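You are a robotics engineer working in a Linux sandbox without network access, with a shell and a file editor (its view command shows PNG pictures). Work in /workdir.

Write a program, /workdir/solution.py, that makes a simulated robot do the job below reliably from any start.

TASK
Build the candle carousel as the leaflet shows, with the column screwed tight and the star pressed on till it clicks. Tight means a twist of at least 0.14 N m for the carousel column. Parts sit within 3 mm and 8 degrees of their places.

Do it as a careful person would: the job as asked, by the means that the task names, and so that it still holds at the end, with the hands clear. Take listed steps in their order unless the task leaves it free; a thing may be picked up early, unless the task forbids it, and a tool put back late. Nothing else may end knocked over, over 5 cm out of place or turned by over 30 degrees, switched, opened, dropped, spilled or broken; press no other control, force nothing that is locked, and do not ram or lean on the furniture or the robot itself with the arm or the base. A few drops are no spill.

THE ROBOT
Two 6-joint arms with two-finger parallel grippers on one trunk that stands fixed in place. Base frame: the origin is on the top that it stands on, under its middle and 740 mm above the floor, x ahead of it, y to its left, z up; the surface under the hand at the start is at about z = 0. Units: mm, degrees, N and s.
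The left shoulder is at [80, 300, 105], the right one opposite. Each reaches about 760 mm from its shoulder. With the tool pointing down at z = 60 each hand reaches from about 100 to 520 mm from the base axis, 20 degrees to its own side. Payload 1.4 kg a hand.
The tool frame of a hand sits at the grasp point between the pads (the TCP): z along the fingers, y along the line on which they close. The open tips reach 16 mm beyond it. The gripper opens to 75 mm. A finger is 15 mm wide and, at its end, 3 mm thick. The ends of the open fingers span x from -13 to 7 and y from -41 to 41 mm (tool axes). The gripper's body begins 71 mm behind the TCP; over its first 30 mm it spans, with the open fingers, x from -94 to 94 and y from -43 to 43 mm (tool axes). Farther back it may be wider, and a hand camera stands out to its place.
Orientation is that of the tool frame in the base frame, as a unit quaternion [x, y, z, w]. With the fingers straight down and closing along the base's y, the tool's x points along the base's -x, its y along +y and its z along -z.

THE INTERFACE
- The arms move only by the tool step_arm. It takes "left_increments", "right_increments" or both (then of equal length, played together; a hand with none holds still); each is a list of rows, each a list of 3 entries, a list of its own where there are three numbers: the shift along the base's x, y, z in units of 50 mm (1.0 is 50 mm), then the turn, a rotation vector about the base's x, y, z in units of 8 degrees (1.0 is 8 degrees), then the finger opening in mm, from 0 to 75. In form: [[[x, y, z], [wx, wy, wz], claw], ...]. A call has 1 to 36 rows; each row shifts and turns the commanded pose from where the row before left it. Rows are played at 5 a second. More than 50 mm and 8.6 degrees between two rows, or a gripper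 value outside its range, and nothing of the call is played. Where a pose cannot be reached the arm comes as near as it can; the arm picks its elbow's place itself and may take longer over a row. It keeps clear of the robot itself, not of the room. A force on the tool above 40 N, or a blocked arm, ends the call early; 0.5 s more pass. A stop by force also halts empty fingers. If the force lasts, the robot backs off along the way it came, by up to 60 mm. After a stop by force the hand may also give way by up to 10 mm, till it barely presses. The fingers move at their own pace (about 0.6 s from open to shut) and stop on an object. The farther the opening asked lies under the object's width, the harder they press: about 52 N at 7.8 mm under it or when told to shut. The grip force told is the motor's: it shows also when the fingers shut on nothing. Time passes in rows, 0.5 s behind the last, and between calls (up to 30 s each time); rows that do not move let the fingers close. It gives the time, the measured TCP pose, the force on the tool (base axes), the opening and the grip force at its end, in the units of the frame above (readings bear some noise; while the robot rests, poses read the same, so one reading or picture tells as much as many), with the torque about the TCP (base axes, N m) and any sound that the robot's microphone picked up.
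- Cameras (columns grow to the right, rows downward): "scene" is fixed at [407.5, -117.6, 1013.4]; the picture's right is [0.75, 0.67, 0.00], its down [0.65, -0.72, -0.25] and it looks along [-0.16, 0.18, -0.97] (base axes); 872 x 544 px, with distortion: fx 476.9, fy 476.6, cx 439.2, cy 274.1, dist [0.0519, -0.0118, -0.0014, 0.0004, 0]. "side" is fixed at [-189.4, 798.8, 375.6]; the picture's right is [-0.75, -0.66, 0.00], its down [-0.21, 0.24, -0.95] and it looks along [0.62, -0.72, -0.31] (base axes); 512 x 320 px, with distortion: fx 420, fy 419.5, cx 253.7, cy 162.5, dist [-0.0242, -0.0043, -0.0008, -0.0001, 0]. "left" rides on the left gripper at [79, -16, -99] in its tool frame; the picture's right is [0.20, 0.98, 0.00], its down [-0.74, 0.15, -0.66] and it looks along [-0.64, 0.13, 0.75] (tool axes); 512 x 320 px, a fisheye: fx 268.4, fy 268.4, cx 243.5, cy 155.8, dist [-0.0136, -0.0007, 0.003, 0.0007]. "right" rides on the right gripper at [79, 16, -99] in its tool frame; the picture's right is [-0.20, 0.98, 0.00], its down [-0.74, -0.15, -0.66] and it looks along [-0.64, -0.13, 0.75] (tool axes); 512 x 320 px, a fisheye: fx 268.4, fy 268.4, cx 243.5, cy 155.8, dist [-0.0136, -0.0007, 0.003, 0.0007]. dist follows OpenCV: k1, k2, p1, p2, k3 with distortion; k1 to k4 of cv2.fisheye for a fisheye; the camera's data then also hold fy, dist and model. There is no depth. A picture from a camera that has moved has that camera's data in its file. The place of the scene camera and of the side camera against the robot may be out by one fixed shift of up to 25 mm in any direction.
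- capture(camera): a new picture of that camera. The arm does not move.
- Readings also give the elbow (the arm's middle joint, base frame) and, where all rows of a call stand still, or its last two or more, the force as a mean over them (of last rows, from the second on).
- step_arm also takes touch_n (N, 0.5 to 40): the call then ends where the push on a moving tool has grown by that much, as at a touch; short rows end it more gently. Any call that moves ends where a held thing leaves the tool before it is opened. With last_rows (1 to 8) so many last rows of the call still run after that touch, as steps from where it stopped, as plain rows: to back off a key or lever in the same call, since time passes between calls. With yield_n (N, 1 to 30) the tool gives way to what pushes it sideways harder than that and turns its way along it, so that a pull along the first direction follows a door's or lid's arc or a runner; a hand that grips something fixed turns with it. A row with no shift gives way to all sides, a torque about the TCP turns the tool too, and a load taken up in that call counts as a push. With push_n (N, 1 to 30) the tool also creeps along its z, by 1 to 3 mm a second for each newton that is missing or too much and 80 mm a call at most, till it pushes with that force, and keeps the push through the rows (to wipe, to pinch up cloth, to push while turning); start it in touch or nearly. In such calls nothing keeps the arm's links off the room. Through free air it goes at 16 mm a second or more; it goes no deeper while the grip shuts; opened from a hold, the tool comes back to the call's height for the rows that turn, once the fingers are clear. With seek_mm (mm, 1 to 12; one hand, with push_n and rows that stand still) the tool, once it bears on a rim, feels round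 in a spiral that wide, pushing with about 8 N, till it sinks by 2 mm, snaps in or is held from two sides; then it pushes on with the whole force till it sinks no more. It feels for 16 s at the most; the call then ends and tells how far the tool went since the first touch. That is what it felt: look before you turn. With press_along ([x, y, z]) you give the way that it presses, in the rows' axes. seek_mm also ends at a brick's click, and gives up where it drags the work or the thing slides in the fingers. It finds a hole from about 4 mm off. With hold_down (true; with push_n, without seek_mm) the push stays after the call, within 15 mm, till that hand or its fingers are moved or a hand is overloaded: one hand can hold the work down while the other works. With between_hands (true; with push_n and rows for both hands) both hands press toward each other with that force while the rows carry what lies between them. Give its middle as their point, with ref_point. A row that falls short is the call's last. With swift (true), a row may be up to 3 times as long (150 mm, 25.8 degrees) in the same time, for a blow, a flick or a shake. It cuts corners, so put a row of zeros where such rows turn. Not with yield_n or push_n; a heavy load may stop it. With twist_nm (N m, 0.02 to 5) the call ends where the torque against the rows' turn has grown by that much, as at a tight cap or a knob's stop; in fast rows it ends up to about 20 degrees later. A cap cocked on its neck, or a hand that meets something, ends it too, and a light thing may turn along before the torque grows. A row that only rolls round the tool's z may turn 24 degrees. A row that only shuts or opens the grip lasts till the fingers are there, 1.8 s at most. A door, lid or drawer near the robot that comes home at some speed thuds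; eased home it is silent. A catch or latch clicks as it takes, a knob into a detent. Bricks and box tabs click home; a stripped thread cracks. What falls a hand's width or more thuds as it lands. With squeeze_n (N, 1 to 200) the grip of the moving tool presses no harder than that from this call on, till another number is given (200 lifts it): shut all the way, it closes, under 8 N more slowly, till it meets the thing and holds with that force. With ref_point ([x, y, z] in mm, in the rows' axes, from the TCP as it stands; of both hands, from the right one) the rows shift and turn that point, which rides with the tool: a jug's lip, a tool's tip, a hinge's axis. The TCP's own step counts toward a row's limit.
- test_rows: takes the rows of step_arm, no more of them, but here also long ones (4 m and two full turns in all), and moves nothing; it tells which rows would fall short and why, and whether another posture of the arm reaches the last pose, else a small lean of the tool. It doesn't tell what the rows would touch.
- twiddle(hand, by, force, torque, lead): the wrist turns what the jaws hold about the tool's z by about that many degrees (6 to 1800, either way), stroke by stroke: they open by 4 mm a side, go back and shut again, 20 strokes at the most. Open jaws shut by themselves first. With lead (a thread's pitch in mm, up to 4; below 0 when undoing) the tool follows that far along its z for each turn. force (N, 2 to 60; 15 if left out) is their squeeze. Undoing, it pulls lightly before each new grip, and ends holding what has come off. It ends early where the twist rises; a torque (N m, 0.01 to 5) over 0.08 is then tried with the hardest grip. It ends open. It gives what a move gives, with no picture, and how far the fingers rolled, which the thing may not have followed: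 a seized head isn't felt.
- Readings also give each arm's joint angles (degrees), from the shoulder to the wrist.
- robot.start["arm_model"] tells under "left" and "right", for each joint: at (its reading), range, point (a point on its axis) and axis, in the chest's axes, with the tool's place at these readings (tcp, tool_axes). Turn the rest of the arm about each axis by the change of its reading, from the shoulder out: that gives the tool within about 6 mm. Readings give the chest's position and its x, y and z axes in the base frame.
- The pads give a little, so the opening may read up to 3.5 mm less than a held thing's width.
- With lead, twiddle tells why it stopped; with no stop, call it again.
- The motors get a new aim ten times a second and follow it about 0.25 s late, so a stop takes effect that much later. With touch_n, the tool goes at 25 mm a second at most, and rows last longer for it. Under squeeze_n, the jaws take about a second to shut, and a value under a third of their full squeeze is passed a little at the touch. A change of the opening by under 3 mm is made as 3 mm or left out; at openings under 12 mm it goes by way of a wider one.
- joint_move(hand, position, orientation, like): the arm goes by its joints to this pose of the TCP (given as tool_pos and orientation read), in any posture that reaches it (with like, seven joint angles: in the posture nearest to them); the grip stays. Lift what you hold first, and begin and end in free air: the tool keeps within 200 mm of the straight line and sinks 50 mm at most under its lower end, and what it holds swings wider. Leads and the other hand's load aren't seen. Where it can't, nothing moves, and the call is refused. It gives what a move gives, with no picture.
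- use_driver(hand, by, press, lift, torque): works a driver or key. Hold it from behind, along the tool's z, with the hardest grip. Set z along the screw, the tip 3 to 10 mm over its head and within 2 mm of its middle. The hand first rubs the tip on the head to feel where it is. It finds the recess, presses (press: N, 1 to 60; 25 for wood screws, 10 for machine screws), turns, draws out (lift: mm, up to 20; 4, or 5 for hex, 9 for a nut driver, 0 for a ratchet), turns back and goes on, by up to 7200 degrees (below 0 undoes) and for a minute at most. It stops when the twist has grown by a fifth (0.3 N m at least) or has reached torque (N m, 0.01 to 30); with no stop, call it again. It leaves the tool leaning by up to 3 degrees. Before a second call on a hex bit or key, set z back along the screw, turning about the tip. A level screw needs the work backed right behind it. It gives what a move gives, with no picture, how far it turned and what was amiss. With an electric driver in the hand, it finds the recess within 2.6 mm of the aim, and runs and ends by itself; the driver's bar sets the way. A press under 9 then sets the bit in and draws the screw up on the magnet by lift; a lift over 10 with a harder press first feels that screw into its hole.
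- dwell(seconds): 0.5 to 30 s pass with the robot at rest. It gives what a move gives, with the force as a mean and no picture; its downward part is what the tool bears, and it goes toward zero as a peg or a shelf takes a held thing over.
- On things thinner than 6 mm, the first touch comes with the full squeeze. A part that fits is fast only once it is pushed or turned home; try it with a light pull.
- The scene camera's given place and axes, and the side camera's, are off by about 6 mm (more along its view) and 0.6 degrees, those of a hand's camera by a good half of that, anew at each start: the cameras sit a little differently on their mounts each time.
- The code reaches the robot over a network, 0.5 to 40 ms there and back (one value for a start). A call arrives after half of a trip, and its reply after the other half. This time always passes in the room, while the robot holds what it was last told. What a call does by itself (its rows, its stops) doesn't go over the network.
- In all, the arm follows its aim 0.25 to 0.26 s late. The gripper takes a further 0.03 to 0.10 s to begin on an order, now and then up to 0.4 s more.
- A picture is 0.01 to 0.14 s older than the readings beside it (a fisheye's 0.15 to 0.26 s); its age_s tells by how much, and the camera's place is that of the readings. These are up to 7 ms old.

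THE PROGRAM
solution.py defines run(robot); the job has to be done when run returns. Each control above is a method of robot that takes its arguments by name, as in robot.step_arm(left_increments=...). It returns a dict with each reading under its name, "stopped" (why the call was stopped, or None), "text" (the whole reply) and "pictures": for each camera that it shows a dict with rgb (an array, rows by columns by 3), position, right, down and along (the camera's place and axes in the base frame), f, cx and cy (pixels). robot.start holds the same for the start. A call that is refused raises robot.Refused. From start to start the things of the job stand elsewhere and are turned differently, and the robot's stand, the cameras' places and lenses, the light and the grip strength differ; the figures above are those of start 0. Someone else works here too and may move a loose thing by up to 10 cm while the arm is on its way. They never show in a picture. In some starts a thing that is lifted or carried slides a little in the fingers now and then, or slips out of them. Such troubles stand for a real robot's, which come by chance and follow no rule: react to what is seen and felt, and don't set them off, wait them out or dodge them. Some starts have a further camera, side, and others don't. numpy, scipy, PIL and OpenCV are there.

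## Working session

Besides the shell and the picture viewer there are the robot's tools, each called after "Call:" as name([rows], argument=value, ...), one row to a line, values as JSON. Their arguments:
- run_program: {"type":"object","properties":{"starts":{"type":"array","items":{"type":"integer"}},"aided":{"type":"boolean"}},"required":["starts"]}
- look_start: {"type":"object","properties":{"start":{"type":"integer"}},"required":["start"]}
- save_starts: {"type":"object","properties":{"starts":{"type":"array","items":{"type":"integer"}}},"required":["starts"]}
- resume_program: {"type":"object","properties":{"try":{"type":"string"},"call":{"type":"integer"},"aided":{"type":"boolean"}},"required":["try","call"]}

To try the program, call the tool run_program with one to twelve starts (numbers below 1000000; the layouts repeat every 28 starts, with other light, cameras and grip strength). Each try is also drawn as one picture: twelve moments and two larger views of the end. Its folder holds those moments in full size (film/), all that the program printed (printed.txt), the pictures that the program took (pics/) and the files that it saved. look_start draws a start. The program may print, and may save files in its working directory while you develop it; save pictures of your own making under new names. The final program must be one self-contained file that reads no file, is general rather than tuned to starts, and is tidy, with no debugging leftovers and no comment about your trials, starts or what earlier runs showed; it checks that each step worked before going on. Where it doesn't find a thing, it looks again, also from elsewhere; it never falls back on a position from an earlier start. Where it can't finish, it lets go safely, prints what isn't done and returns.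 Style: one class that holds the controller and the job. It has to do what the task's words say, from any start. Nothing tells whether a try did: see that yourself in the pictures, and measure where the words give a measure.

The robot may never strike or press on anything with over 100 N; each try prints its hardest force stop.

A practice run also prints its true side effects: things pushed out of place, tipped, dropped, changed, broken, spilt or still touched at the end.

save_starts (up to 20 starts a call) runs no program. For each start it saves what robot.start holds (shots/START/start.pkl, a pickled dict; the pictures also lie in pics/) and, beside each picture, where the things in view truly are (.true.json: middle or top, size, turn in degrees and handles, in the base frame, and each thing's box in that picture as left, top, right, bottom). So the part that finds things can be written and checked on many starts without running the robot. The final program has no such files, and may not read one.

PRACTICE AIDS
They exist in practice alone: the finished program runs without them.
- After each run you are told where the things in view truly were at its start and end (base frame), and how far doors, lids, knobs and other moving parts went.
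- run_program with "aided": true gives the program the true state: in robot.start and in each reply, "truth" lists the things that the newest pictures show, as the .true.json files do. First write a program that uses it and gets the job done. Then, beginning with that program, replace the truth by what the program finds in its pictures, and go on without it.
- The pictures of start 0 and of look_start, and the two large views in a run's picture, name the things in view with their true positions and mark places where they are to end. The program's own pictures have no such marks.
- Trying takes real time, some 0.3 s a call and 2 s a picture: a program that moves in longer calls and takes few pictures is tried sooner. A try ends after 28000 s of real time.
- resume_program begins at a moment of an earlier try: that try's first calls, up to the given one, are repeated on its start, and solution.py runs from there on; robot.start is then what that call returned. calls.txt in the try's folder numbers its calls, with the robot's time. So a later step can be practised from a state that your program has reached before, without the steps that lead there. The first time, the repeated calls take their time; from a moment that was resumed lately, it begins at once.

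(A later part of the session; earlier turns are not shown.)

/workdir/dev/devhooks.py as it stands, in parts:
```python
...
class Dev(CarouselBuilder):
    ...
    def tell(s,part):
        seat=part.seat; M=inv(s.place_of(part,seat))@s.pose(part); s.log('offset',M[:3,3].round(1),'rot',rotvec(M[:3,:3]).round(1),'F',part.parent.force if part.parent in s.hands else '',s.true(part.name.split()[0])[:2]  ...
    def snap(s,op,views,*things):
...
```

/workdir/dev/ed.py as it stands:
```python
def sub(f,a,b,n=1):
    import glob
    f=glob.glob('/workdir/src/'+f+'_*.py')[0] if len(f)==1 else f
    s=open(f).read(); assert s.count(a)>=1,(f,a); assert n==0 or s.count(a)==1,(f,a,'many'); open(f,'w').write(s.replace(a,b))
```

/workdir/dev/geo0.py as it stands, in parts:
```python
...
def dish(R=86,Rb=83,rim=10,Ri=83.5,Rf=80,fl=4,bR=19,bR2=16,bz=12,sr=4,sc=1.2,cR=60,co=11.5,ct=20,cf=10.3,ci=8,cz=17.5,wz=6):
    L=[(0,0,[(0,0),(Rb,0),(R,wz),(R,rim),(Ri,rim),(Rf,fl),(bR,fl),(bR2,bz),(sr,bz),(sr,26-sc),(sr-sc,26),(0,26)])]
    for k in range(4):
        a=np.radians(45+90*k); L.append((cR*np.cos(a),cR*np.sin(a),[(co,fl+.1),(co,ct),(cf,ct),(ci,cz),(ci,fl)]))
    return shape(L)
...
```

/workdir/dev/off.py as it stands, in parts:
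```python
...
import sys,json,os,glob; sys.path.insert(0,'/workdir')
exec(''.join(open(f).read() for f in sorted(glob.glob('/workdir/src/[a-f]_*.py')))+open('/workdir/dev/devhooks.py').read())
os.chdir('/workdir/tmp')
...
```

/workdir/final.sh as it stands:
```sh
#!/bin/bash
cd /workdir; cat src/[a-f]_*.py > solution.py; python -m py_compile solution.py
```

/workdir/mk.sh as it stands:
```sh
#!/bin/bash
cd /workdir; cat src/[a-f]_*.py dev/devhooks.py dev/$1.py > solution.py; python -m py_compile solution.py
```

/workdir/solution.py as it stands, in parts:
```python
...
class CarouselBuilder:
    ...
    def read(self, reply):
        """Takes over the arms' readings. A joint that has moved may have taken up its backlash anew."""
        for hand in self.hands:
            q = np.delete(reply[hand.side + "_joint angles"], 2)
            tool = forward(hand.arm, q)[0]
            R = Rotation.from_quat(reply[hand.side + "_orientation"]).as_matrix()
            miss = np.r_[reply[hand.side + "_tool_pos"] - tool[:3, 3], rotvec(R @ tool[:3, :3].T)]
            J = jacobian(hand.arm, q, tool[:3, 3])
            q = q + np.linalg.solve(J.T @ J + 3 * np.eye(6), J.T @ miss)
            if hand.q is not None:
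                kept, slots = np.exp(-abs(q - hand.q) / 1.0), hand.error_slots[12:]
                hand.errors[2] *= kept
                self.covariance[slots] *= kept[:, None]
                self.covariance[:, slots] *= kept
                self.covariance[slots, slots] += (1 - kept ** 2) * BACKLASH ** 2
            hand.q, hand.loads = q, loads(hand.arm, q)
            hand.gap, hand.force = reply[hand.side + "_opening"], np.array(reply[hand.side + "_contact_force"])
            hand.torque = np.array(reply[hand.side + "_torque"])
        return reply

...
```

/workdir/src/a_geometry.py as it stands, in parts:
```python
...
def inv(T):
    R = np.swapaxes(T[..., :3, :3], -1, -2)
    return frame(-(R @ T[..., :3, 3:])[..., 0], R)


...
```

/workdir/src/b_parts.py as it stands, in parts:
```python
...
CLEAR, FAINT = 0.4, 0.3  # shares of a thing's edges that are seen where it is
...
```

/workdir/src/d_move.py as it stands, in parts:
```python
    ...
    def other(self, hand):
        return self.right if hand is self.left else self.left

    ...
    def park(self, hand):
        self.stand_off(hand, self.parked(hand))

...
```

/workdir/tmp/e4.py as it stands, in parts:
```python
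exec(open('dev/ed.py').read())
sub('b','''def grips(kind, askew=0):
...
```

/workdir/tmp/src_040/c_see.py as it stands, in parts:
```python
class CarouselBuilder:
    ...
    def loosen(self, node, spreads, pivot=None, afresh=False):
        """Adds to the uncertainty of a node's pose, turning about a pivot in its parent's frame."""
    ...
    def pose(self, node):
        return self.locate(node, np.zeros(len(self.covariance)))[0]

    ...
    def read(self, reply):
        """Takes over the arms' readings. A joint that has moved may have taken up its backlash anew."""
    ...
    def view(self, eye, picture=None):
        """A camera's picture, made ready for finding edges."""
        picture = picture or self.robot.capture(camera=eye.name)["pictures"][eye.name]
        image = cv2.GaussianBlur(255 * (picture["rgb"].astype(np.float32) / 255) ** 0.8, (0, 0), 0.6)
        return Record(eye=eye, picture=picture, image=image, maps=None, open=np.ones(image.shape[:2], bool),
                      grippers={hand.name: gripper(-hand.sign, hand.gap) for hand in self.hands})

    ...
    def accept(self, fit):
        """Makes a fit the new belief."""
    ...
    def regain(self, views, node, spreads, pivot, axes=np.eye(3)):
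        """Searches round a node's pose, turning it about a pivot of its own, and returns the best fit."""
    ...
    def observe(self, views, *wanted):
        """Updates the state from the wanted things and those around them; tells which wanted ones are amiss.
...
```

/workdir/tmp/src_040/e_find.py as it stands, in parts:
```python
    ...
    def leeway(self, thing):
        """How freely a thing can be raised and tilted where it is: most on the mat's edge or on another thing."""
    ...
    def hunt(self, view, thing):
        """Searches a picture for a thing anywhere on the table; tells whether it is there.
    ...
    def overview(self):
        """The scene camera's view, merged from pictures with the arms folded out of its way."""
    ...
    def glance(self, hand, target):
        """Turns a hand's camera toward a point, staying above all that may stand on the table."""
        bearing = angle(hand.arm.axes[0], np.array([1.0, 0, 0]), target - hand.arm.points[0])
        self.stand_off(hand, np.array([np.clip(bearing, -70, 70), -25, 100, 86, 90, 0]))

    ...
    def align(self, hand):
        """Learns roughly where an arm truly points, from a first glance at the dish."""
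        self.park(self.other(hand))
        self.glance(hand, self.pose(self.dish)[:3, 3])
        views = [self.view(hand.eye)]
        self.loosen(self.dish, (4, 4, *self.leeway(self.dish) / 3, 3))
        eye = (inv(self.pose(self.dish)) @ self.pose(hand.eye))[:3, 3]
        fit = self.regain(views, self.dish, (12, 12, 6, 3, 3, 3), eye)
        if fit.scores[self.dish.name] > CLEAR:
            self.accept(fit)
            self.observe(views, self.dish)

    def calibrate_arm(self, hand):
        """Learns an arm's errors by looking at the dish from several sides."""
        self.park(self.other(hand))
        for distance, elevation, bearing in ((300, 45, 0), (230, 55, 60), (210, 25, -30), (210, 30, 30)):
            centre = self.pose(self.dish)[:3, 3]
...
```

View /workdir/tmp/a.jpg

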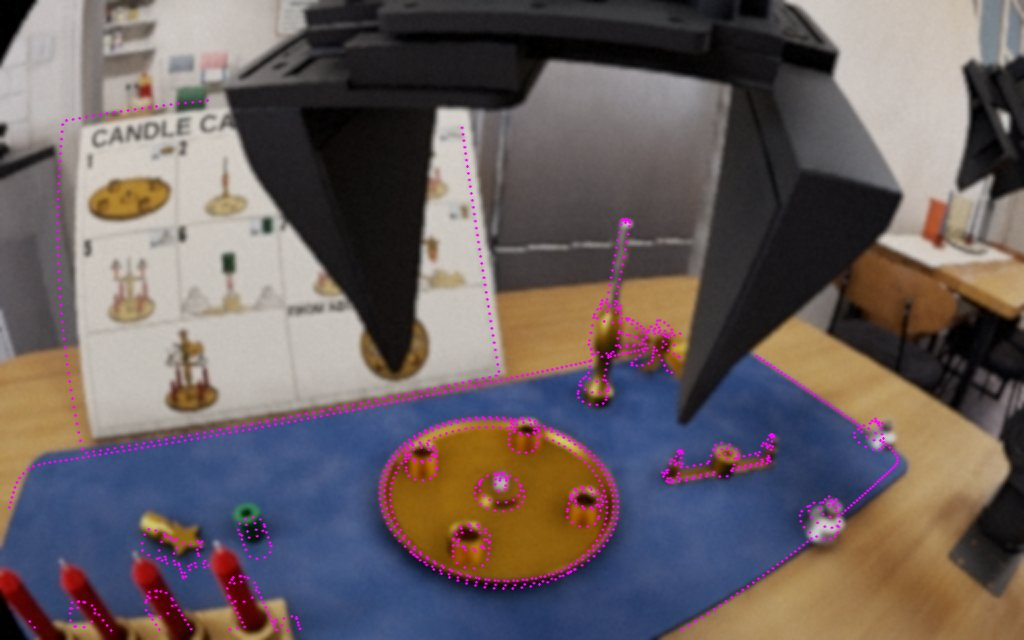

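```bash
cd /workdir && cat > tmp/e5.py <<'EOF'
exec(open('dev/ed.py').read())
sub('e','''        """Learns roughly where an arm truly points, from a first glance at the dish."""
        self.park(self.other(hand))
        self.glance(hand, self.pose(self.dish)[:3, 3])
        views = [self.view(hand.eye)]
        self.loosen(self.dish, (4, 4, *self.leeway(self.dish) / 3, 3))
        eye = (inv(self.pose(self.dish)) @ self.pose(hand.eye))[:3, 3]
        fit = self.regain(views, self.dish, (12, 12, 6, 3, 3, 3), eye)
        if fit.scores[self.dish.name] > CLEAR:
            self.accept(fit)
            self.observe(views, self.dish)
''','''        """Learns roughly where an arm truly points, from a first glance at the dish."""
        for aside, spread in ((0, 3), (60, 4.5), (-60, 3), (0, 6)):
            self.park(self.other(hand))
            self.glance(hand, self.pose(self.dish)[:3, 3] + (0, aside, 0))
            views = [self.view(hand.eye)]
            self.loosen(self.dish, (4, 4, *self.leeway(self.dish) / 3, 3))
            eye = (inv(self.pose(self.dish)) @ self.pose(hand.eye))[:3, 3]
            fit = self.regain(views, self.dish, (12, 12, 6, spread, spread, spread), eye)
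            if fit.scores[self.dish.name] > FAINT:
                self.accept(fit)
                self.observe(views, self.dish)
                return
            self.hunt(self.overview(), self.dish)
        raise RuntimeError(f"the {hand.name}'s camera does not find the dish")
''')
sub('e','aside, spread in','aside, slant in')
sub('e','(12, 12, 6, spread, spread, spread)','(12, 12, 6, slant, slant, slant)')
EOF
python tmp/e5.py; for r in 043_start137 040_start137 043_start156 043_start143 043_start171 043_start154; do echo == $r; grep -n '!!\|leant\|left the tool\|thud' runs/$r/log.txt | cut -c1-200; done
```

```text
== 043_start137
329: 478   139      reply ['heard: thud', 'stopped in row 23 (left hand): the held thing left the tool']
330: 478   139    !! RuntimeError('the left hand was held up: stopped in row 23 (left hand): the held thing left the tool; the commanded pose is now the measured one') 
336: 483   147   !! RuntimeError('no grip brings the bell to its place') 
342: 484   156   !! RuntimeError('no grip brings the bell to its place') 
527: 724   228      reply ['stopped in row 31 (left hand): the held thing left the tool']
528: 724   228    !! RuntimeError('the left hand was held up: stopped in row 31 (left hand): the held thing left the tool; the commanded pose is now the measured one') 
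== 040_start137
539: 819   200    !! RuntimeError('the right hand was held up: None') 
543: 819   200    !! RuntimeError('the star sits badly in the right hand') 
547: 823   201    !! RuntimeError('the right hand was held up: stopped in row 33 (right hand): the arm was blocked (hand on something outside); the commanded pose is now the measured one') 
551: 823   201    !! RuntimeError('the star sits badly in the right hand') 
568: 833   202    !! RuntimeError('the right hand was held up: None') 
573: 834   202    !! RuntimeError('the right hand was held up: None') 
578: 835   202    !! RuntimeError('the right hand was held up: None') 
583: 836   202    !! RuntimeError('the right hand was held up: None') 
588: 837   202    !! RuntimeError('the right hand was held up: None') 
== 043_start156
278: 398   121      reply ['stopped in row 8 (left hand): the held thing left the tool']
279: 398   121    !! RuntimeError('the left hand was held up: stopped in row 8 (left hand): the held thing left the tool; the commanded pose is now the measured one') 
468: 640   182      reply ['stopped in row 10 (left hand): the held thing left the tool']
473: 642   183    !! RuntimeError('the wheel has slipped from the left hand') 
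== 043_start143
333: 498   142    !! RuntimeError('something is in the way of the left hand') 
345: 517   159    !! RuntimeError('the yoke needs another grip') 
361: 542   176    !! RuntimeError("out of the left hand's reach") 
571: 812   240      reply ['stopped in row 9 (left hand): the held thing left the tool']
572: 812   240    !! RuntimeError('the left hand was held up: stopped in row 9 (left hand): the held thing left the tool; the commanded pose is now the measured one') 
== 043_start171
348: 537   145    !! RuntimeError('something is in the way of the left hand') 
367: 566   163      reply ['stopped in row 7 (left hand): the held thing left the tool']
368: 566   163    !! RuntimeError('the left hand was held up: stopped in row 7 (left hand): the held thing left the tool; the commanded pose is now the measured one') 
== 043_start154
470: 657   180    !! RuntimeError('the star has turned in the left hand') 
```

```bash
cd /workdir && sed -n 316,332p runs/043_start137/log.txt | cut -c1-170; sed -n 468,479p runs/043_start137/calls.txt | tr '\n' ';'; echo; sed -n 516,528p runs/043_start137/log.txt | cut -c1-170;  sed -n 716,725p runs/043_start137/calls.txt | tr '\n' ';'; echo; sed -n 268,279p runs/043_start156/log.txt | cut -c1-170; sed -n 390,399p runs/043_start156/calls.txt | tr '\n' ';'; echo;  sed -n 458,470p runs/043_start156/log.txt | cut -c1-170; grep -c "left the tool" runs/0[34]*/log.txt | grep -v ':0'; grep -h "left the tool" runs/0[34]*/log.txt | grep reply | cut -c1-120
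```

```text
 462   134    look mat:0.91/122 sur 6
 462   136    hunt bell right True [0.75 0.75 0.75 0.31 0.75] [ 280. -223.   20.] yaw 0 tilt 0 TRUE ([263.0, -224.0, 20.0], 89.0, 0)
 462   138   plan bell left tilt 35 stop None
 462   138   > pick left hand bell
 468   139    recover bell True [0.71 0.71 0.72 0.71] 131 moved [-1.2  0.3  0. ] [-0.  -0.   1.3]
 468   139    look bell:0.72/131 sur 2
 470   139    look bell:0.75/155 sur 7
 473   139    trim [ 1.3 -1.7 -4.1  0.1 -0.  -0.1] -> [ 0.6  0.6 -0.7 -0.   0.2  0.3] 2
 474   139    look bell:0.78/175 sur 3
 475   139    grip bell gap 12.7 pad in part [-0.3  0.6 22.6]
 475   139   > lift left hand
 477   139    look bell:0.77/127 sur 2
 477   139   > come_over left hand
 478   139      reply ['heard: thud', 'stopped in row 23 (left hand): the held thing left the tool']
 478   139    !! RuntimeError('the left hand was held up: stopped in row 23 (left hand): the held thing left the tool; the commanded pose is now the measured one') 
 478   139  > back_off
 479   139  > mount bell
468 947.4 s capture;469 950.2 s step_arm;470 950.2 s capture;471 952.5 s step_arm;472 954.0 s step_arm;473 955.6 s step_arm;474 955.6 s capture;475 958.9 s step_arm;476 961.6 s step_arm;477 961.7 s capture;478 967.5 s step_arm;479 968.4 s step_arm;
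 711   226   plan star left tilt -78 stop (array([ 316., -127.,   19.]), array([-0.3,  0.9, -0.2]))
 711   226   > pick left hand star
 715   227    recover star True [0.66 0.66 0.66 0.66] 165 moved [-0.1  0.6  1.5] [-0.5 -1.3  2.3]
 715   227    look star:0.66/165 sur 7
 717   227    look star:0.63/194 sur 5
 719   227    trim [ 2.5  1.8  0.2  0.3 -0.2 -0.1] -> [0.  0.7 0.  0.1 0.2 0.2] 1
 720   227    look star:0.56/212 sur 4
 721   227    grip star gap 17.1 pad in part [0.  0.8 0.7]
 721   227   > lift left hand
 723   227    look star:0.65/191 sur 2
 723   227   > put_down left hand
 724   228      reply ['stopped in row 31 (left hand): the held thing left the tool']
 724   228    !! RuntimeError('the left hand was held up: stopped in row 31 (left hand): the held thing left the tool; the commanded pose is now the measured one') 
716 1413.6 s step_arm;717 1413.6 s capture;718 1415.9 s step_arm;719 1417.4 s step_arm;720 1417.5 s capture;721 1420.4 s step_arm;722 1423.2 s step_arm;723 1423.2 s capture;724 1430.4 s step_arm;725 1431.4 s step_arm;
 383   120   > pick left hand yoke
 389   120    recover yoke True [0.8 0.8 0.8 0.8] 360 moved [-0.2 -0.1 -0. ] [-0.2  0.1 -0.2]
 389   121    look yoke:0.80/360 sur 2
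 391   121    look yoke:0.74/389 sur 2
 393   121    trim [ 1.9 -2.7 -1.4 -0.1 -0.1 -0.1] -> [ 0.4 -0.1  0.7  0.1  0.1  0. ] 1
 394   121    look yoke:0.74/384 sur 2
 395   121    grip yoke gap 20.7 pad in part [ 0.3  0.3 12.7]
 395   121   > lift left hand
 397   121    look yoke:0.72/414 wheel:0.39/76 sur 2
 397   121   > come_over left hand
 398   121      reply ['stopped in row 8 (left hand): the held thing left the tool']
 398   121    !! RuntimeError('the left hand was held up: stopped in row 8 (left hand): the held thing left the tool; the commanded pose is now the measured one') 
390 725.2 s step_arm;391 725.3 s capture;392 727.6 s step_arm;393 729.1 s step_arm;394 729.1 s capture;395 731.6 s step_arm;396 734.4 s step_arm;397 734.4 s capture;398 737.7 s step_arm;399 738.7 s step_arm;
 628   179    look wheel:0.48/447 sur 1
 632   180    look dish:0.70/51 column:0.57/141 wheel:0.50/627 sur 4
 634   180   > enter left hand
 636   181    recover wheel True [0.52 0.53 0.45 0.52] 580 moved [ 0.4 -0.9 -0.4] [0.1 0.  0.1]
 636   181    look column:0.56/162 wheel:0.54/591 sur 0
 636   181    offset [ 0.  -1.7 43.6] rot [1.  0.1 0.1] F [ 0.8 -0.4 -2. ] [('wheel', [343.0, 100.0, 220.0], 136.0, 1)]
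 637   181    trim [-4.1  3.5 -0.4 -1.  -1.2 -0. ] -> [ 0.5  0.3 -0.5 -0.3 -0.3 -0. ] 1
 639   182    look column:0.50/161 wheel:0.53/599 sur 1
 639   182    offset [-0.6  2.7 43.6] rot [-0.6 -0.2 -0. ] F [-0.4  2.1 -0.5] [('wheel', [339.0, 103.0, 220.0], 136.0, 1)]
 639   182    trim [ 0.5  0.  -0.4 -0.3 -0.3  0. ] ->  0
 640   182      reply ['stopped in row 10 (left hand): the held thing left the tool']
 642   182    look column:0.38/125 wheel:0.12/617 collar:0.30/96 sur 2 AMISS wheel
 642   182    offset [-0.  -0.9 28.5] rot [0.8 0.  0.1] F [-0.1  0.5 -1.6] [('wheel', [341.0, 100.0, 176.0], 135.0, 0)]
runs/032_start0/log.txt:4
runs/032_start11/log.txt:2
runs/035_start8/log.txt:2
runs/036_start12/log.txt:2
runs/036_start14/log.txt:1
runs/036_start15/log.txt:3
runs/036_start16/log.txt:1
runs/036_start17/log.txt:3
runs/036_start18/log.txt:7
runs/036_start20/log.txt:1
runs/037_start21/log.txt:3
runs/037_start23/log.txt:3
runs/037_start26/log.txt:8
runs/037_start27/log.txt:4
runs/037_start43/log.txt:3
runs/037_start44/log.txt:5
runs/037_start63/log.txt:6
runs/037_start64/log.txt:3
runs/038_start113/log.txt:2
runs/040_start112/log.txt:4
runs/043_start137/log.txt:4
runs/043_start143/log.txt:2
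runs/043_start156/log.txt:3
runs/043_start171/log.txt:2
 385   148      reply ['stopped in row 6 (left hand): the held thing left the tool']
 406   158      reply ['stopped in row 8 (left hand): the held thing left the tool']
  54    74      reply ['stopped in row 9 (right hand): the held thing left the tool']
  91    66      reply ['stopped in row 8 (left hand): the held thing left the tool']
 273    96      reply ['stopped in row 3 (right hand): the held thing left the tool']
 464   124      reply ['stopped in row 8 (left hand): the held thing left the tool']
 808   387      reply ['stopped in row 10 (right hand): the held thing left the tool']
 453   154      reply ['stopped in row 9 (left hand): the held thing left the tool']
 420   129      reply ['stopped in row 6 (left hand): the held thing left the tool']
 530   143      reply ['stopped in row 11 (right hand): the held thing left the tool']
 718   183      reply ['stopped in row 7 (right hand): the held thing left the tool']
 478   139      reply ['heard: thud', 'stopped in row 23 (left hand): the held thing left the tool']
 724   228      reply ['stopped in row 31 (left hand): the held thing left the tool']
 812   240      reply ['stopped in row 9 (left hand): the held thing left the tool']
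 398   121      reply ['stopped in row 8 (left hand): the held thing left the tool']
 640   182      reply ['stopped in row 10 (left hand): the held thing left the tool']
 566   163      reply ['stopped in row 7 (left hand): the held thing left the tool']
```

```bash
cd /workdir && sed -n 322,378p runs/043_start143/log.txt | cut -c1-200; echo; sed -n 338,366p runs/043_start171/log.txt | cut -c1-200; sed -n 455,482p runs/043_start154/log.txt | cut -c1-200
```

```text
 486   141   plan yoke left tilt 70 stop None
 486   141   > pick left hand yoke
 490   141    recover yoke True [0.71 0.7  0.7  0.2 ] 349 moved [2.2 1.5 4. ] [ 4.9 -0.9 -0.9]
 490   141    look yoke:0.71/350 sur 1
 492   142    look yoke:0.37/402 sur 6 AMISS yoke
 492   142    recover yoke True [0.46 0.46 0.44 0.41] 408 moved [0.3 2.5 2.2] [ 8.1 -0.4  2.3]
 494   142      reply ["left hand out of reach, approached as far as the arm can: row 3 (row 3: the arm would meet the robot's body; short by 9.0 mm and 1.0 degrees)"]
 495   142      reply ["left hand out of reach, approached as far as the arm can: row 1 (row 1: the arm would meet the robot's body; short by 11.0 mm and 1.0 degrees)"]
 496   142      reply ["left hand out of reach, approached as far as the arm can: row 1 (row 1: the arm would meet the robot's body; short by 11.0 mm and 1.0 degrees)"]
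 497   142      reply ["left hand out of reach, approached as far as the arm can: row 1 (row 1: the arm would meet the robot's body; short by 11.0 mm and 1.0 degrees)"]
 498   142      reply ["left hand out of reach, approached as far as the arm can: row 1 (row 1: the arm would meet the robot's body; short by 11.0 mm and 1.0 degrees)"]
 498   142    !! RuntimeError('something is in the way of the left hand') 
 498   142  > back_off
 498   142  > mount yoke
 498   142   > find yoke
 506   142    look mat:0.69/272 sur 1
 506   145    hunt yoke right False [0.27 0.25 0.26 0.2  0.24] [ 123. -246.   20.] yaw 96 tilt 13 TRUE ([128.0, -244.0, 18.0], 94.0, 29)
 513   145    look mat:0.80/270 yoke:0.15/266 sur 1
 513   148    hunt yoke left True [0.37 0.52 0.39 0.37 0.53] [ 126. -249.   15.] yaw 94 tilt 26 TRUE ([128.0, -244.0, 18.0], 94.0, 29)
 513   158   plan yoke left tilt 66 stop None
 513   158   > pick left hand yoke
 517   159    recover yoke True [0.74 0.74 0.67 0.21] 392 moved [ 4.2 -1.7  3.4] [ 2.9 -1.  -1.2]
 517   159    look yoke:0.74/393 sur 2
 517   159    !! RuntimeError('the yoke needs another grip') 
 517   159  > back_off
 517   159  > mount yoke
 517   159   > find yoke
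 525   159    look mat:0.69/271 sur 1
 525   161    hunt yoke right False [0.3  0.19 0.25 0.24 0.26] [ 126. -245.   19.] yaw 93 tilt 23 TRUE ([128.0, -244.0, 18.0], 94.0, 29)
 532   162    look mat:0.85/302 yoke:0.35/264 sur 1
 532   165    hunt yoke left True [0.35 0.51 0.51 0.51 0.29] [ 126. -248.   15.] yaw 94 tilt 26 TRUE ([128.0, -244.0, 18.0], 94.0, 29)
 532   174   plan yoke left tilt 66 stop None
 532   174   > pick left hand yoke
 536   175    recover yoke True [0.72 0.73 0.67 0.29] 379 moved [ 3.5 -1.2  3.3] [ 3.7 -1.3 -0.2]
 536   175    look yoke:0.72/379 sur 1
 538   175    look yoke:0.50/408 sur 3
 541   175    trim [-1.9 -1.7  0.8 -0.2 -0.3 -0.2] -> [-0.1 -0.2 -0.3  0.1 -0.4  0.1] 2
 542   175    look yoke:0.25/426 sur 4 AMISS yoke
 542   176    recover yoke True [0.68 0.64 0.61 0.6 ] 423 moved [2.  5.8 1.7] [ 7.7 -1.3 -5.5]
 542   176    !! RuntimeError("out of the left hand's reach") 
 542   176  > back_off
 542   176  > mount yoke
 542   176   > find yoke
 550   176    look mat:0.68/271 sur 1
 550   178    hunt yoke right False [0.17 0.21 0.28 0.18 0.17] [ 121. -244.   19.] yaw 89 tilt 14 TRUE ([125.0, -242.0, 18.0], 85.0, 22)
 557   179    look mat:0.85/300 yoke:0.24/257 sur 1
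 557   182    hunt yoke left True [0.49 0.52 0.54 0.52 0.53] [ 123. -245.   16.] yaw 85 tilt 21 TRUE ([125.0, -242.0, 18.0], 85.0, 22)
 557   191   plan yoke left tilt 66 stop None
 557   191   > pick left hand yoke
 561   192    recover yoke True [0.71 0.72 0.71 0.49] 375 moved [ 3.6 -1.4  1.9] [ 2.6  0.4 -0.9]
 561   192    look yoke:0.74/373 sur 0
 563   192    look yoke:0.52/399 sur 3
 567   192    trim [-1.  -1.6  0.7 -0.1 -0.1 -0. ] -> [-0.8 -0.1 -0.5  0.1 -0.4 -0.2] 3
 568   192    look yoke:0.42/419 sur 3
 569   192    grip yoke gap 21.1 pad in part [ 0.  -0.1 16.2]
 569   192   > lift left hand
 571   192    look yoke:0.44/414 sur 21

 517   143   > pick left hand yoke
 521   143    recover yoke True [0.71 0.74 0.72 0.36] 362 moved [ 3.  -0.   2.7] [ 0.3 -0.9 -1.5]
 521   143    look yoke:0.73/365 sur 1
 523   144    look yoke:0.55/421 sur 3
 524   144    trim [ 0.  -0.9 -0.6 -0.2 -0.1  0.1] ->  0
 525   144    look yoke:0.40/448 sur 3 AMISS yoke
 525   144    recover yoke True [0.57 0.57 0.58 0.49] 450 moved [0.6 2.2 2. ] [9.8 0.1 0.5]
 528   144    trim [-1.4 -1.5  0.3 -0.7  4.8  0. ] -> [ 0.8 -0.7 -0.1 -0.3  0.9 -0.1] 3
 529   144    look yoke:0.36/463 sur 3 AMISS yoke
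 529   145    recover yoke True [0.45 0.4  0.43 0.38] 442 moved [0.2 6.1 2. ] [ 6.9  0.2 -2. ]
 537   145    !! RuntimeError('something is in the way of the left hand') 
 537   145  > back_off
 537   145  > mount yoke
 537   145   > find yoke
 545   145    look mat:0.69/269 sur 2
 545   147    hunt yoke right False [0.3  0.26 0.52 0.33 0.22] [ 122. -243.   21.] yaw 92 tilt 10 TRUE ([128.0, -243.0, 18.0], 94.0, 29)
 552   148    look mat:0.86/291 yoke:0.19/261 sur 0
 552   152    hunt yoke left True [0.34 0.61 0.63 0.35 0.59] [ 128. -246.   17.] yaw 94 tilt 27 TRUE ([128.0, -243.0, 18.0], 94.0, 29)
 552   162   plan yoke left tilt 66 stop None
 552   162   > pick left hand yoke
 556   162    recover yoke True [0.77 0.76 0.64 0.66] 385 moved [ 3.1 -1.   1.5] [ 1.8 -0.7  1.1]
 556   162    look yoke:0.75/298 sur 1
 558   162    look yoke:0.46/404 sur 8
 561   162    trim [-1.1 -1.4 -4.1 -0.  -0.1 -0. ] -> [-0.4 -0.1  0.9  0.2 -0.4  0. ] 2
 562   163    look yoke:0.48/445 sur 2
 563   163    grip yoke gap 20.9 pad in part [-0.2  0.8 14.7]
 563   163   > lift left hand
 565   163    look yoke:0.51/424 sur 4
 565   163   > come_over left hand
 637   177    look star:0.60/154 sur 5
 639   177    look star:0.56/184 sur 1
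 642   177    trim [ 1.3 -0.6 -1.9 -0.1 -0.1  0.1] -> [-0.8  0.2  0.  -0.   0.1  0.1] 2
 643   177    look star:0.43/205 sur 3
 644   177    grip star gap 17.6 pad in part [-0.  -0.2  2.3]
 644   177   > lift left hand
 646   177    look star:0.28/88 sur 4 AMISS star
 646   178    recover star True [0.4  0.38 0.37 0.31] 92 moved [ 0.1 -0.7 -0.3] [-3.9 -4.4 -0.4]
 646   178   > come_over left hand
 649   178    look star:0.46/93 column:0.35/13 sur 1
 653   178    look dish:0.83/77 column:0.73/68 star:0.42/164 candle 3:0.27/6 collar:0.38/8 sur 3
 655   179   > enter left hand
 657   179    recover star True [0.48 0.55 0.53 0.44] 171 moved [0.2 2.1 0.1] [ 6.8 -0.7 -0.6]
 657   180    look column:0.70/85 star:0.57/167 candle 3:0.22/6 sur 4
 657   180    offset [-0.6  2.8 19.6] rot [ 7.4 -0.7 -0.6] F [ 0.1 -1.6  0.8] [('star', [338.0, 38.0, 238.0], 93.0, 7)]
 657   180    !! RuntimeError('the star has turned in the left hand') 
 657   180  > back_off
 657   180  > mount star
 657   180   > come_over left hand
 660   180    look star:0.63/91 sur 0
 664   180    look column:0.73/39 star:0.58/156 candle:0.24/8 candle 3:0.38/8 sur 2
 666   180   > enter left hand
 668   181    recover star True [0.6  0.61 0.6  0.6 ] 167 moved [0.1 0.1 0. ] [ 0.3 -0.1  0.4]
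 668   181    look column:0.68/64 star:0.60/167 candle:0.36/9 candle 3:0.38/8 sur 2
 668   181    offset [-1.5  0.1 19.7] rot [-0.  -0.1  0.8] F [-0.1 -2.   0.8] [('star', [338.0, 37.0, 238.0], 93.0, 1)]
 671   181    trim [-2.   6.7 -3.  -0.8 -0.3 -0.3] -> [-0.2 -0.3  0.1 -0.4 -0.2 -0.7] 3
 673   182    look column:0.67/38 star:0.59/160 candle:0.37/9 candle 3:0.38/8 sur 2
 673   182    offset [ 1.7  0.6 12. ] rot [-0.2  0.4  2. ] F [ 0.4 -1.3 -0.1] [('star', [338.0, 41.0, 230.0], 94.0, 1)]
```

```bash
cd /workdir && ./mk.sh t_all
```

```text
(no output)
```

Call:
run_program(starts=[155,183], aided=true)

```text
start 155: the program ran to its end; ended at 1440 s after 817 calls; force stops 0; side effects: none; picture: runs/044_start155/film.png
truly, at the start (base frame, mm): carousel dish middle [336.0, 108.0, 21.0], turned -90.0 degrees; short red candle middle [266.0, 423.0, 51.0], turned -90.0 degrees; short red candle middle [266.0, 379.0, 51.0], turned -90.0 degrees; short red candle middle [266.0, 335.0, 51.0], turned -90.0 degrees; short red candle middle [266.0, 291.0, 51.0], turned -90.0 degrees; bell yoke middle [291.0, -79.0, 23.0], turned 76.0 degrees; chime bell middle [193.0, -110.0, 20.0], turned 57.0 degrees; chime bell middle [235.0, -289.0, 20.0], turned 124.0 degrees; carousel collar middle [352.0, 287.0, 19.0], turned 80.0 degrees; vane wheel middle [483.0, -166.0, 20.0], turned -102.0 degrees; carousel column middle [427.0, -37.0, 97.0], turned -90.0 degrees; top star middle [355.0, 344.0, 15.0], turned -28.0 degrees; candle rack middle [266.0, 357.0, 18.0], turned -90.0 degrees; carousel leaflet middle [600.0, 235.0, 133.0], turned -90.0 degrees; blue prep board middle [336.0, 108.0, 4.0], turned -90.0 degrees
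truly, at the end (base frame, mm): carousel dish middle [337.0, 107.0, 21.0], turned -90.0 degrees; short red candle middle [294.0, 151.0, 54.0], turned -166.0 degrees; short red candle middle [293.0, 63.0, 54.0], turned -172.0 degrees; short red candle middle [381.0, 151.0, 54.0], turned -148.0 degrees; short red candle middle [380.0, 63.0, 54.0], turned -120.0 degrees; bell yoke middle [337.0, 107.0, 137.0], turned 92.0 degrees; chime bell middle [335.0, 156.0, 141.0], turned 124.0 degrees; chime bell middle [339.0, 57.0, 141.0], turned -160.0 degrees; carousel collar middle [338.0, 107.0, 153.0], turned 78.0 degrees; vane wheel middle [338.0, 107.0, 176.0], turned -91.0 degrees; carousel column middle [337.0, 107.0, 111.0], turned -58.0 degrees; top star middle [337.0, 107.0, 215.0], turned 89.0 degrees; candle rack middle [265.0, 358.0, 18.0], turned -90.0 degrees; blue prep board middle [336.0, 107.0, 4.0], turned -90.0 degrees
column: the right hand was held up: stopped in row 9 (right hand): the held thing left the tool; the commanded pose is now the measured one
star: the left hand was held up: stopped in row 9 (left hand): the held thing left the tool; the commanded pose is now the measured one
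The carousel is built.

start 183: the program ran to its end; ended at 1407 s after 811 calls; force stops 0; side effects: none; picture: runs/044_start183/film.png
truly, at the start (base frame, mm): carousel dish middle [336.0, 108.0, 21.0], turned -90.0 degrees; short red candle middle [266.0, 423.0, 51.0], turned -90.0 degrees; short red candle middle [266.0, 379.0, 51.0], turned -90.0 degrees; short red candle middle [266.0, 335.0, 51.0], turned -90.0 degrees; short red candle middle [266.0, 291.0, 51.0], turned -90.0 degrees; bell yoke middle [291.0, -79.0, 23.0], turned 76.0 degrees; chime bell middle [193.0, -110.0, 20.0], turned 57.0 degrees; chime bell middle [235.0, -289.0, 20.0], turned 124.0 degrees; carousel collar middle [352.0, 287.0, 19.0], turned 80.0 degrees; vane wheel middle [483.0, -166.0, 20.0], turned -102.0 degrees; carousel column middle [427.0, -37.0, 97.0], turned -90.0 degrees; top star middle [355.0, 344.0, 15.0], turned -28.0 degrees; candle rack middle [266.0, 357.0, 18.0], turned -90.0 degrees; carousel leaflet middle [600.0, 235.0, 133.0], turned -90.0 degrees; blue prep board middle [336.0, 108.0, 4.0], turned -90.0 degrees; grey prep board middle [205.0, 100.0, -231.0], turned -90.0 degrees
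truly, at the end (base frame, mm): carousel dish middle [337.0, 108.0, 21.0], turned -91.0 degrees; short red candle middle [293.0, 153.0, 54.0], turned -153.0 degrees; short red candle middle [292.0, 65.0, 54.0], turned -151.0 degrees; short red candle middle [381.0, 152.0, 54.0], turned -60.0 degrees; short red candle middle [380.0, 65.0, 54.0], turned -122.0 degrees; bell yoke middle [337.0, 108.0, 137.0], turned 89.0 degrees; chime bell middle [336.0, 58.0, 141.0], turned 132.0 degrees; chime bell middle [338.0, 158.0, 141.0], turned 169.0 degrees; carousel collar middle [337.0, 108.0, 153.0], turned 33.0 degrees; vane wheel middle [337.0, 109.0, 176.0], turned -45.0 degrees; carousel column middle [337.0, 108.0, 111.0], turned -64.0 degrees; top star middle [337.0, 108.0, 215.0], turned 89.0 degrees; candle rack middle [265.0, 356.0, 18.0], turned -90.0 degrees; blue prep board middle [336.0, 108.0, 4.0], turned -90.0 degrees
star: the star needs another grip
The carousel is built.
```

```bash
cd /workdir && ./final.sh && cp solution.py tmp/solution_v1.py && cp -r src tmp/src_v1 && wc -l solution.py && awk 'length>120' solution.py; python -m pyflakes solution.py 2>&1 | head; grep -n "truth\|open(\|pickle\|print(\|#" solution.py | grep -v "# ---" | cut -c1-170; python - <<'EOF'
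import ast,re
src=open('/workdir/solution.py').read(); t=ast.parse(src)
names=[n.name for n in ast.walk(t) if isinstance(n,ast.FunctionDef)]+[x.id for n in t.body if isinstance(n,ast.Assign) for x in n.targets if isinstance(x,ast.Name)]
print('unused:',[n for n in names if len(re.findall(r'\b'+n+r'\b',src))<2])
print('attrs:',[a for a in set(re.findall(r'\.(\w+)',src)) if len(re.findall(r'\b'+a+r'\b',src))<2 and a in ('force','torque','worker','entry','mouth')])
EOF
```

```text
1997 solution.py
python3.13: No module named pyflakes
389:STIFFNESS = np.array([1.4, 1.4, 1.4, 0.175, 0.175, 0.175])  # N m a degree
464:CLEAR, FAINT = 0.4, 0.3  # shares of a thing's edges that are seen where it is
465:FAR_RATINGS = {"star": 1.8, "yoke": 1.55}  # what these thin parts must score in the scene picture
467:                         (-2, 0), (2, 0), (-1, 1), (-1, -1), (1, 1), (1, -1)])  # aims beside a seat, miss by miss
498:# Makeshifts for a tight place: pads that close askew swing a part into line; the others are half steps.
1943:                print(f"{part.name}: {trouble}")
1989:            print(f"Stopped: {trouble}")
1993:        print("Not done: " + ", ".join(faults) if faults else "The carousel is built.")
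unused: ['__init__']
attrs: []
```

```bash
cd /workdir && grep -n "\.force" solution.py; cat > tmp/e6.py <<'EOF'
exec(open('dev/ed.py').read())
sub('c','''            hand.gap, hand.force = reply[hand.side + "_opening"], np.array(reply[hand.side + "_contact_force"])
            hand.torque = np.array(reply[hand.side + "_torque"])
''','''            hand.gap, hand.torque = reply[hand.side + "_opening"], np.array(reply[hand.side + "_torque"])
''')
sub('dev/devhooks.py',"part.parent.force if part.parent in s.hands else ''","s.robot.last.get(part.parent.side+'_contact_force') if part.parent in s.hands else ''")
EOF
[ $(grep -c "\.force" solution.py) = 1 ] && python tmp/e6.py; ./final.sh; grep -n "\.force" solution.py; cp solution.py tmp/solution_v1.py; md5sum solution.py
```

```text
645:            hand.gap, hand.force = reply[hand.side + "_opening"], np.array(reply[hand.side + "_contact_force"])
031f11f2502f8077ac52c4ceb7449f8a  solution.py
```

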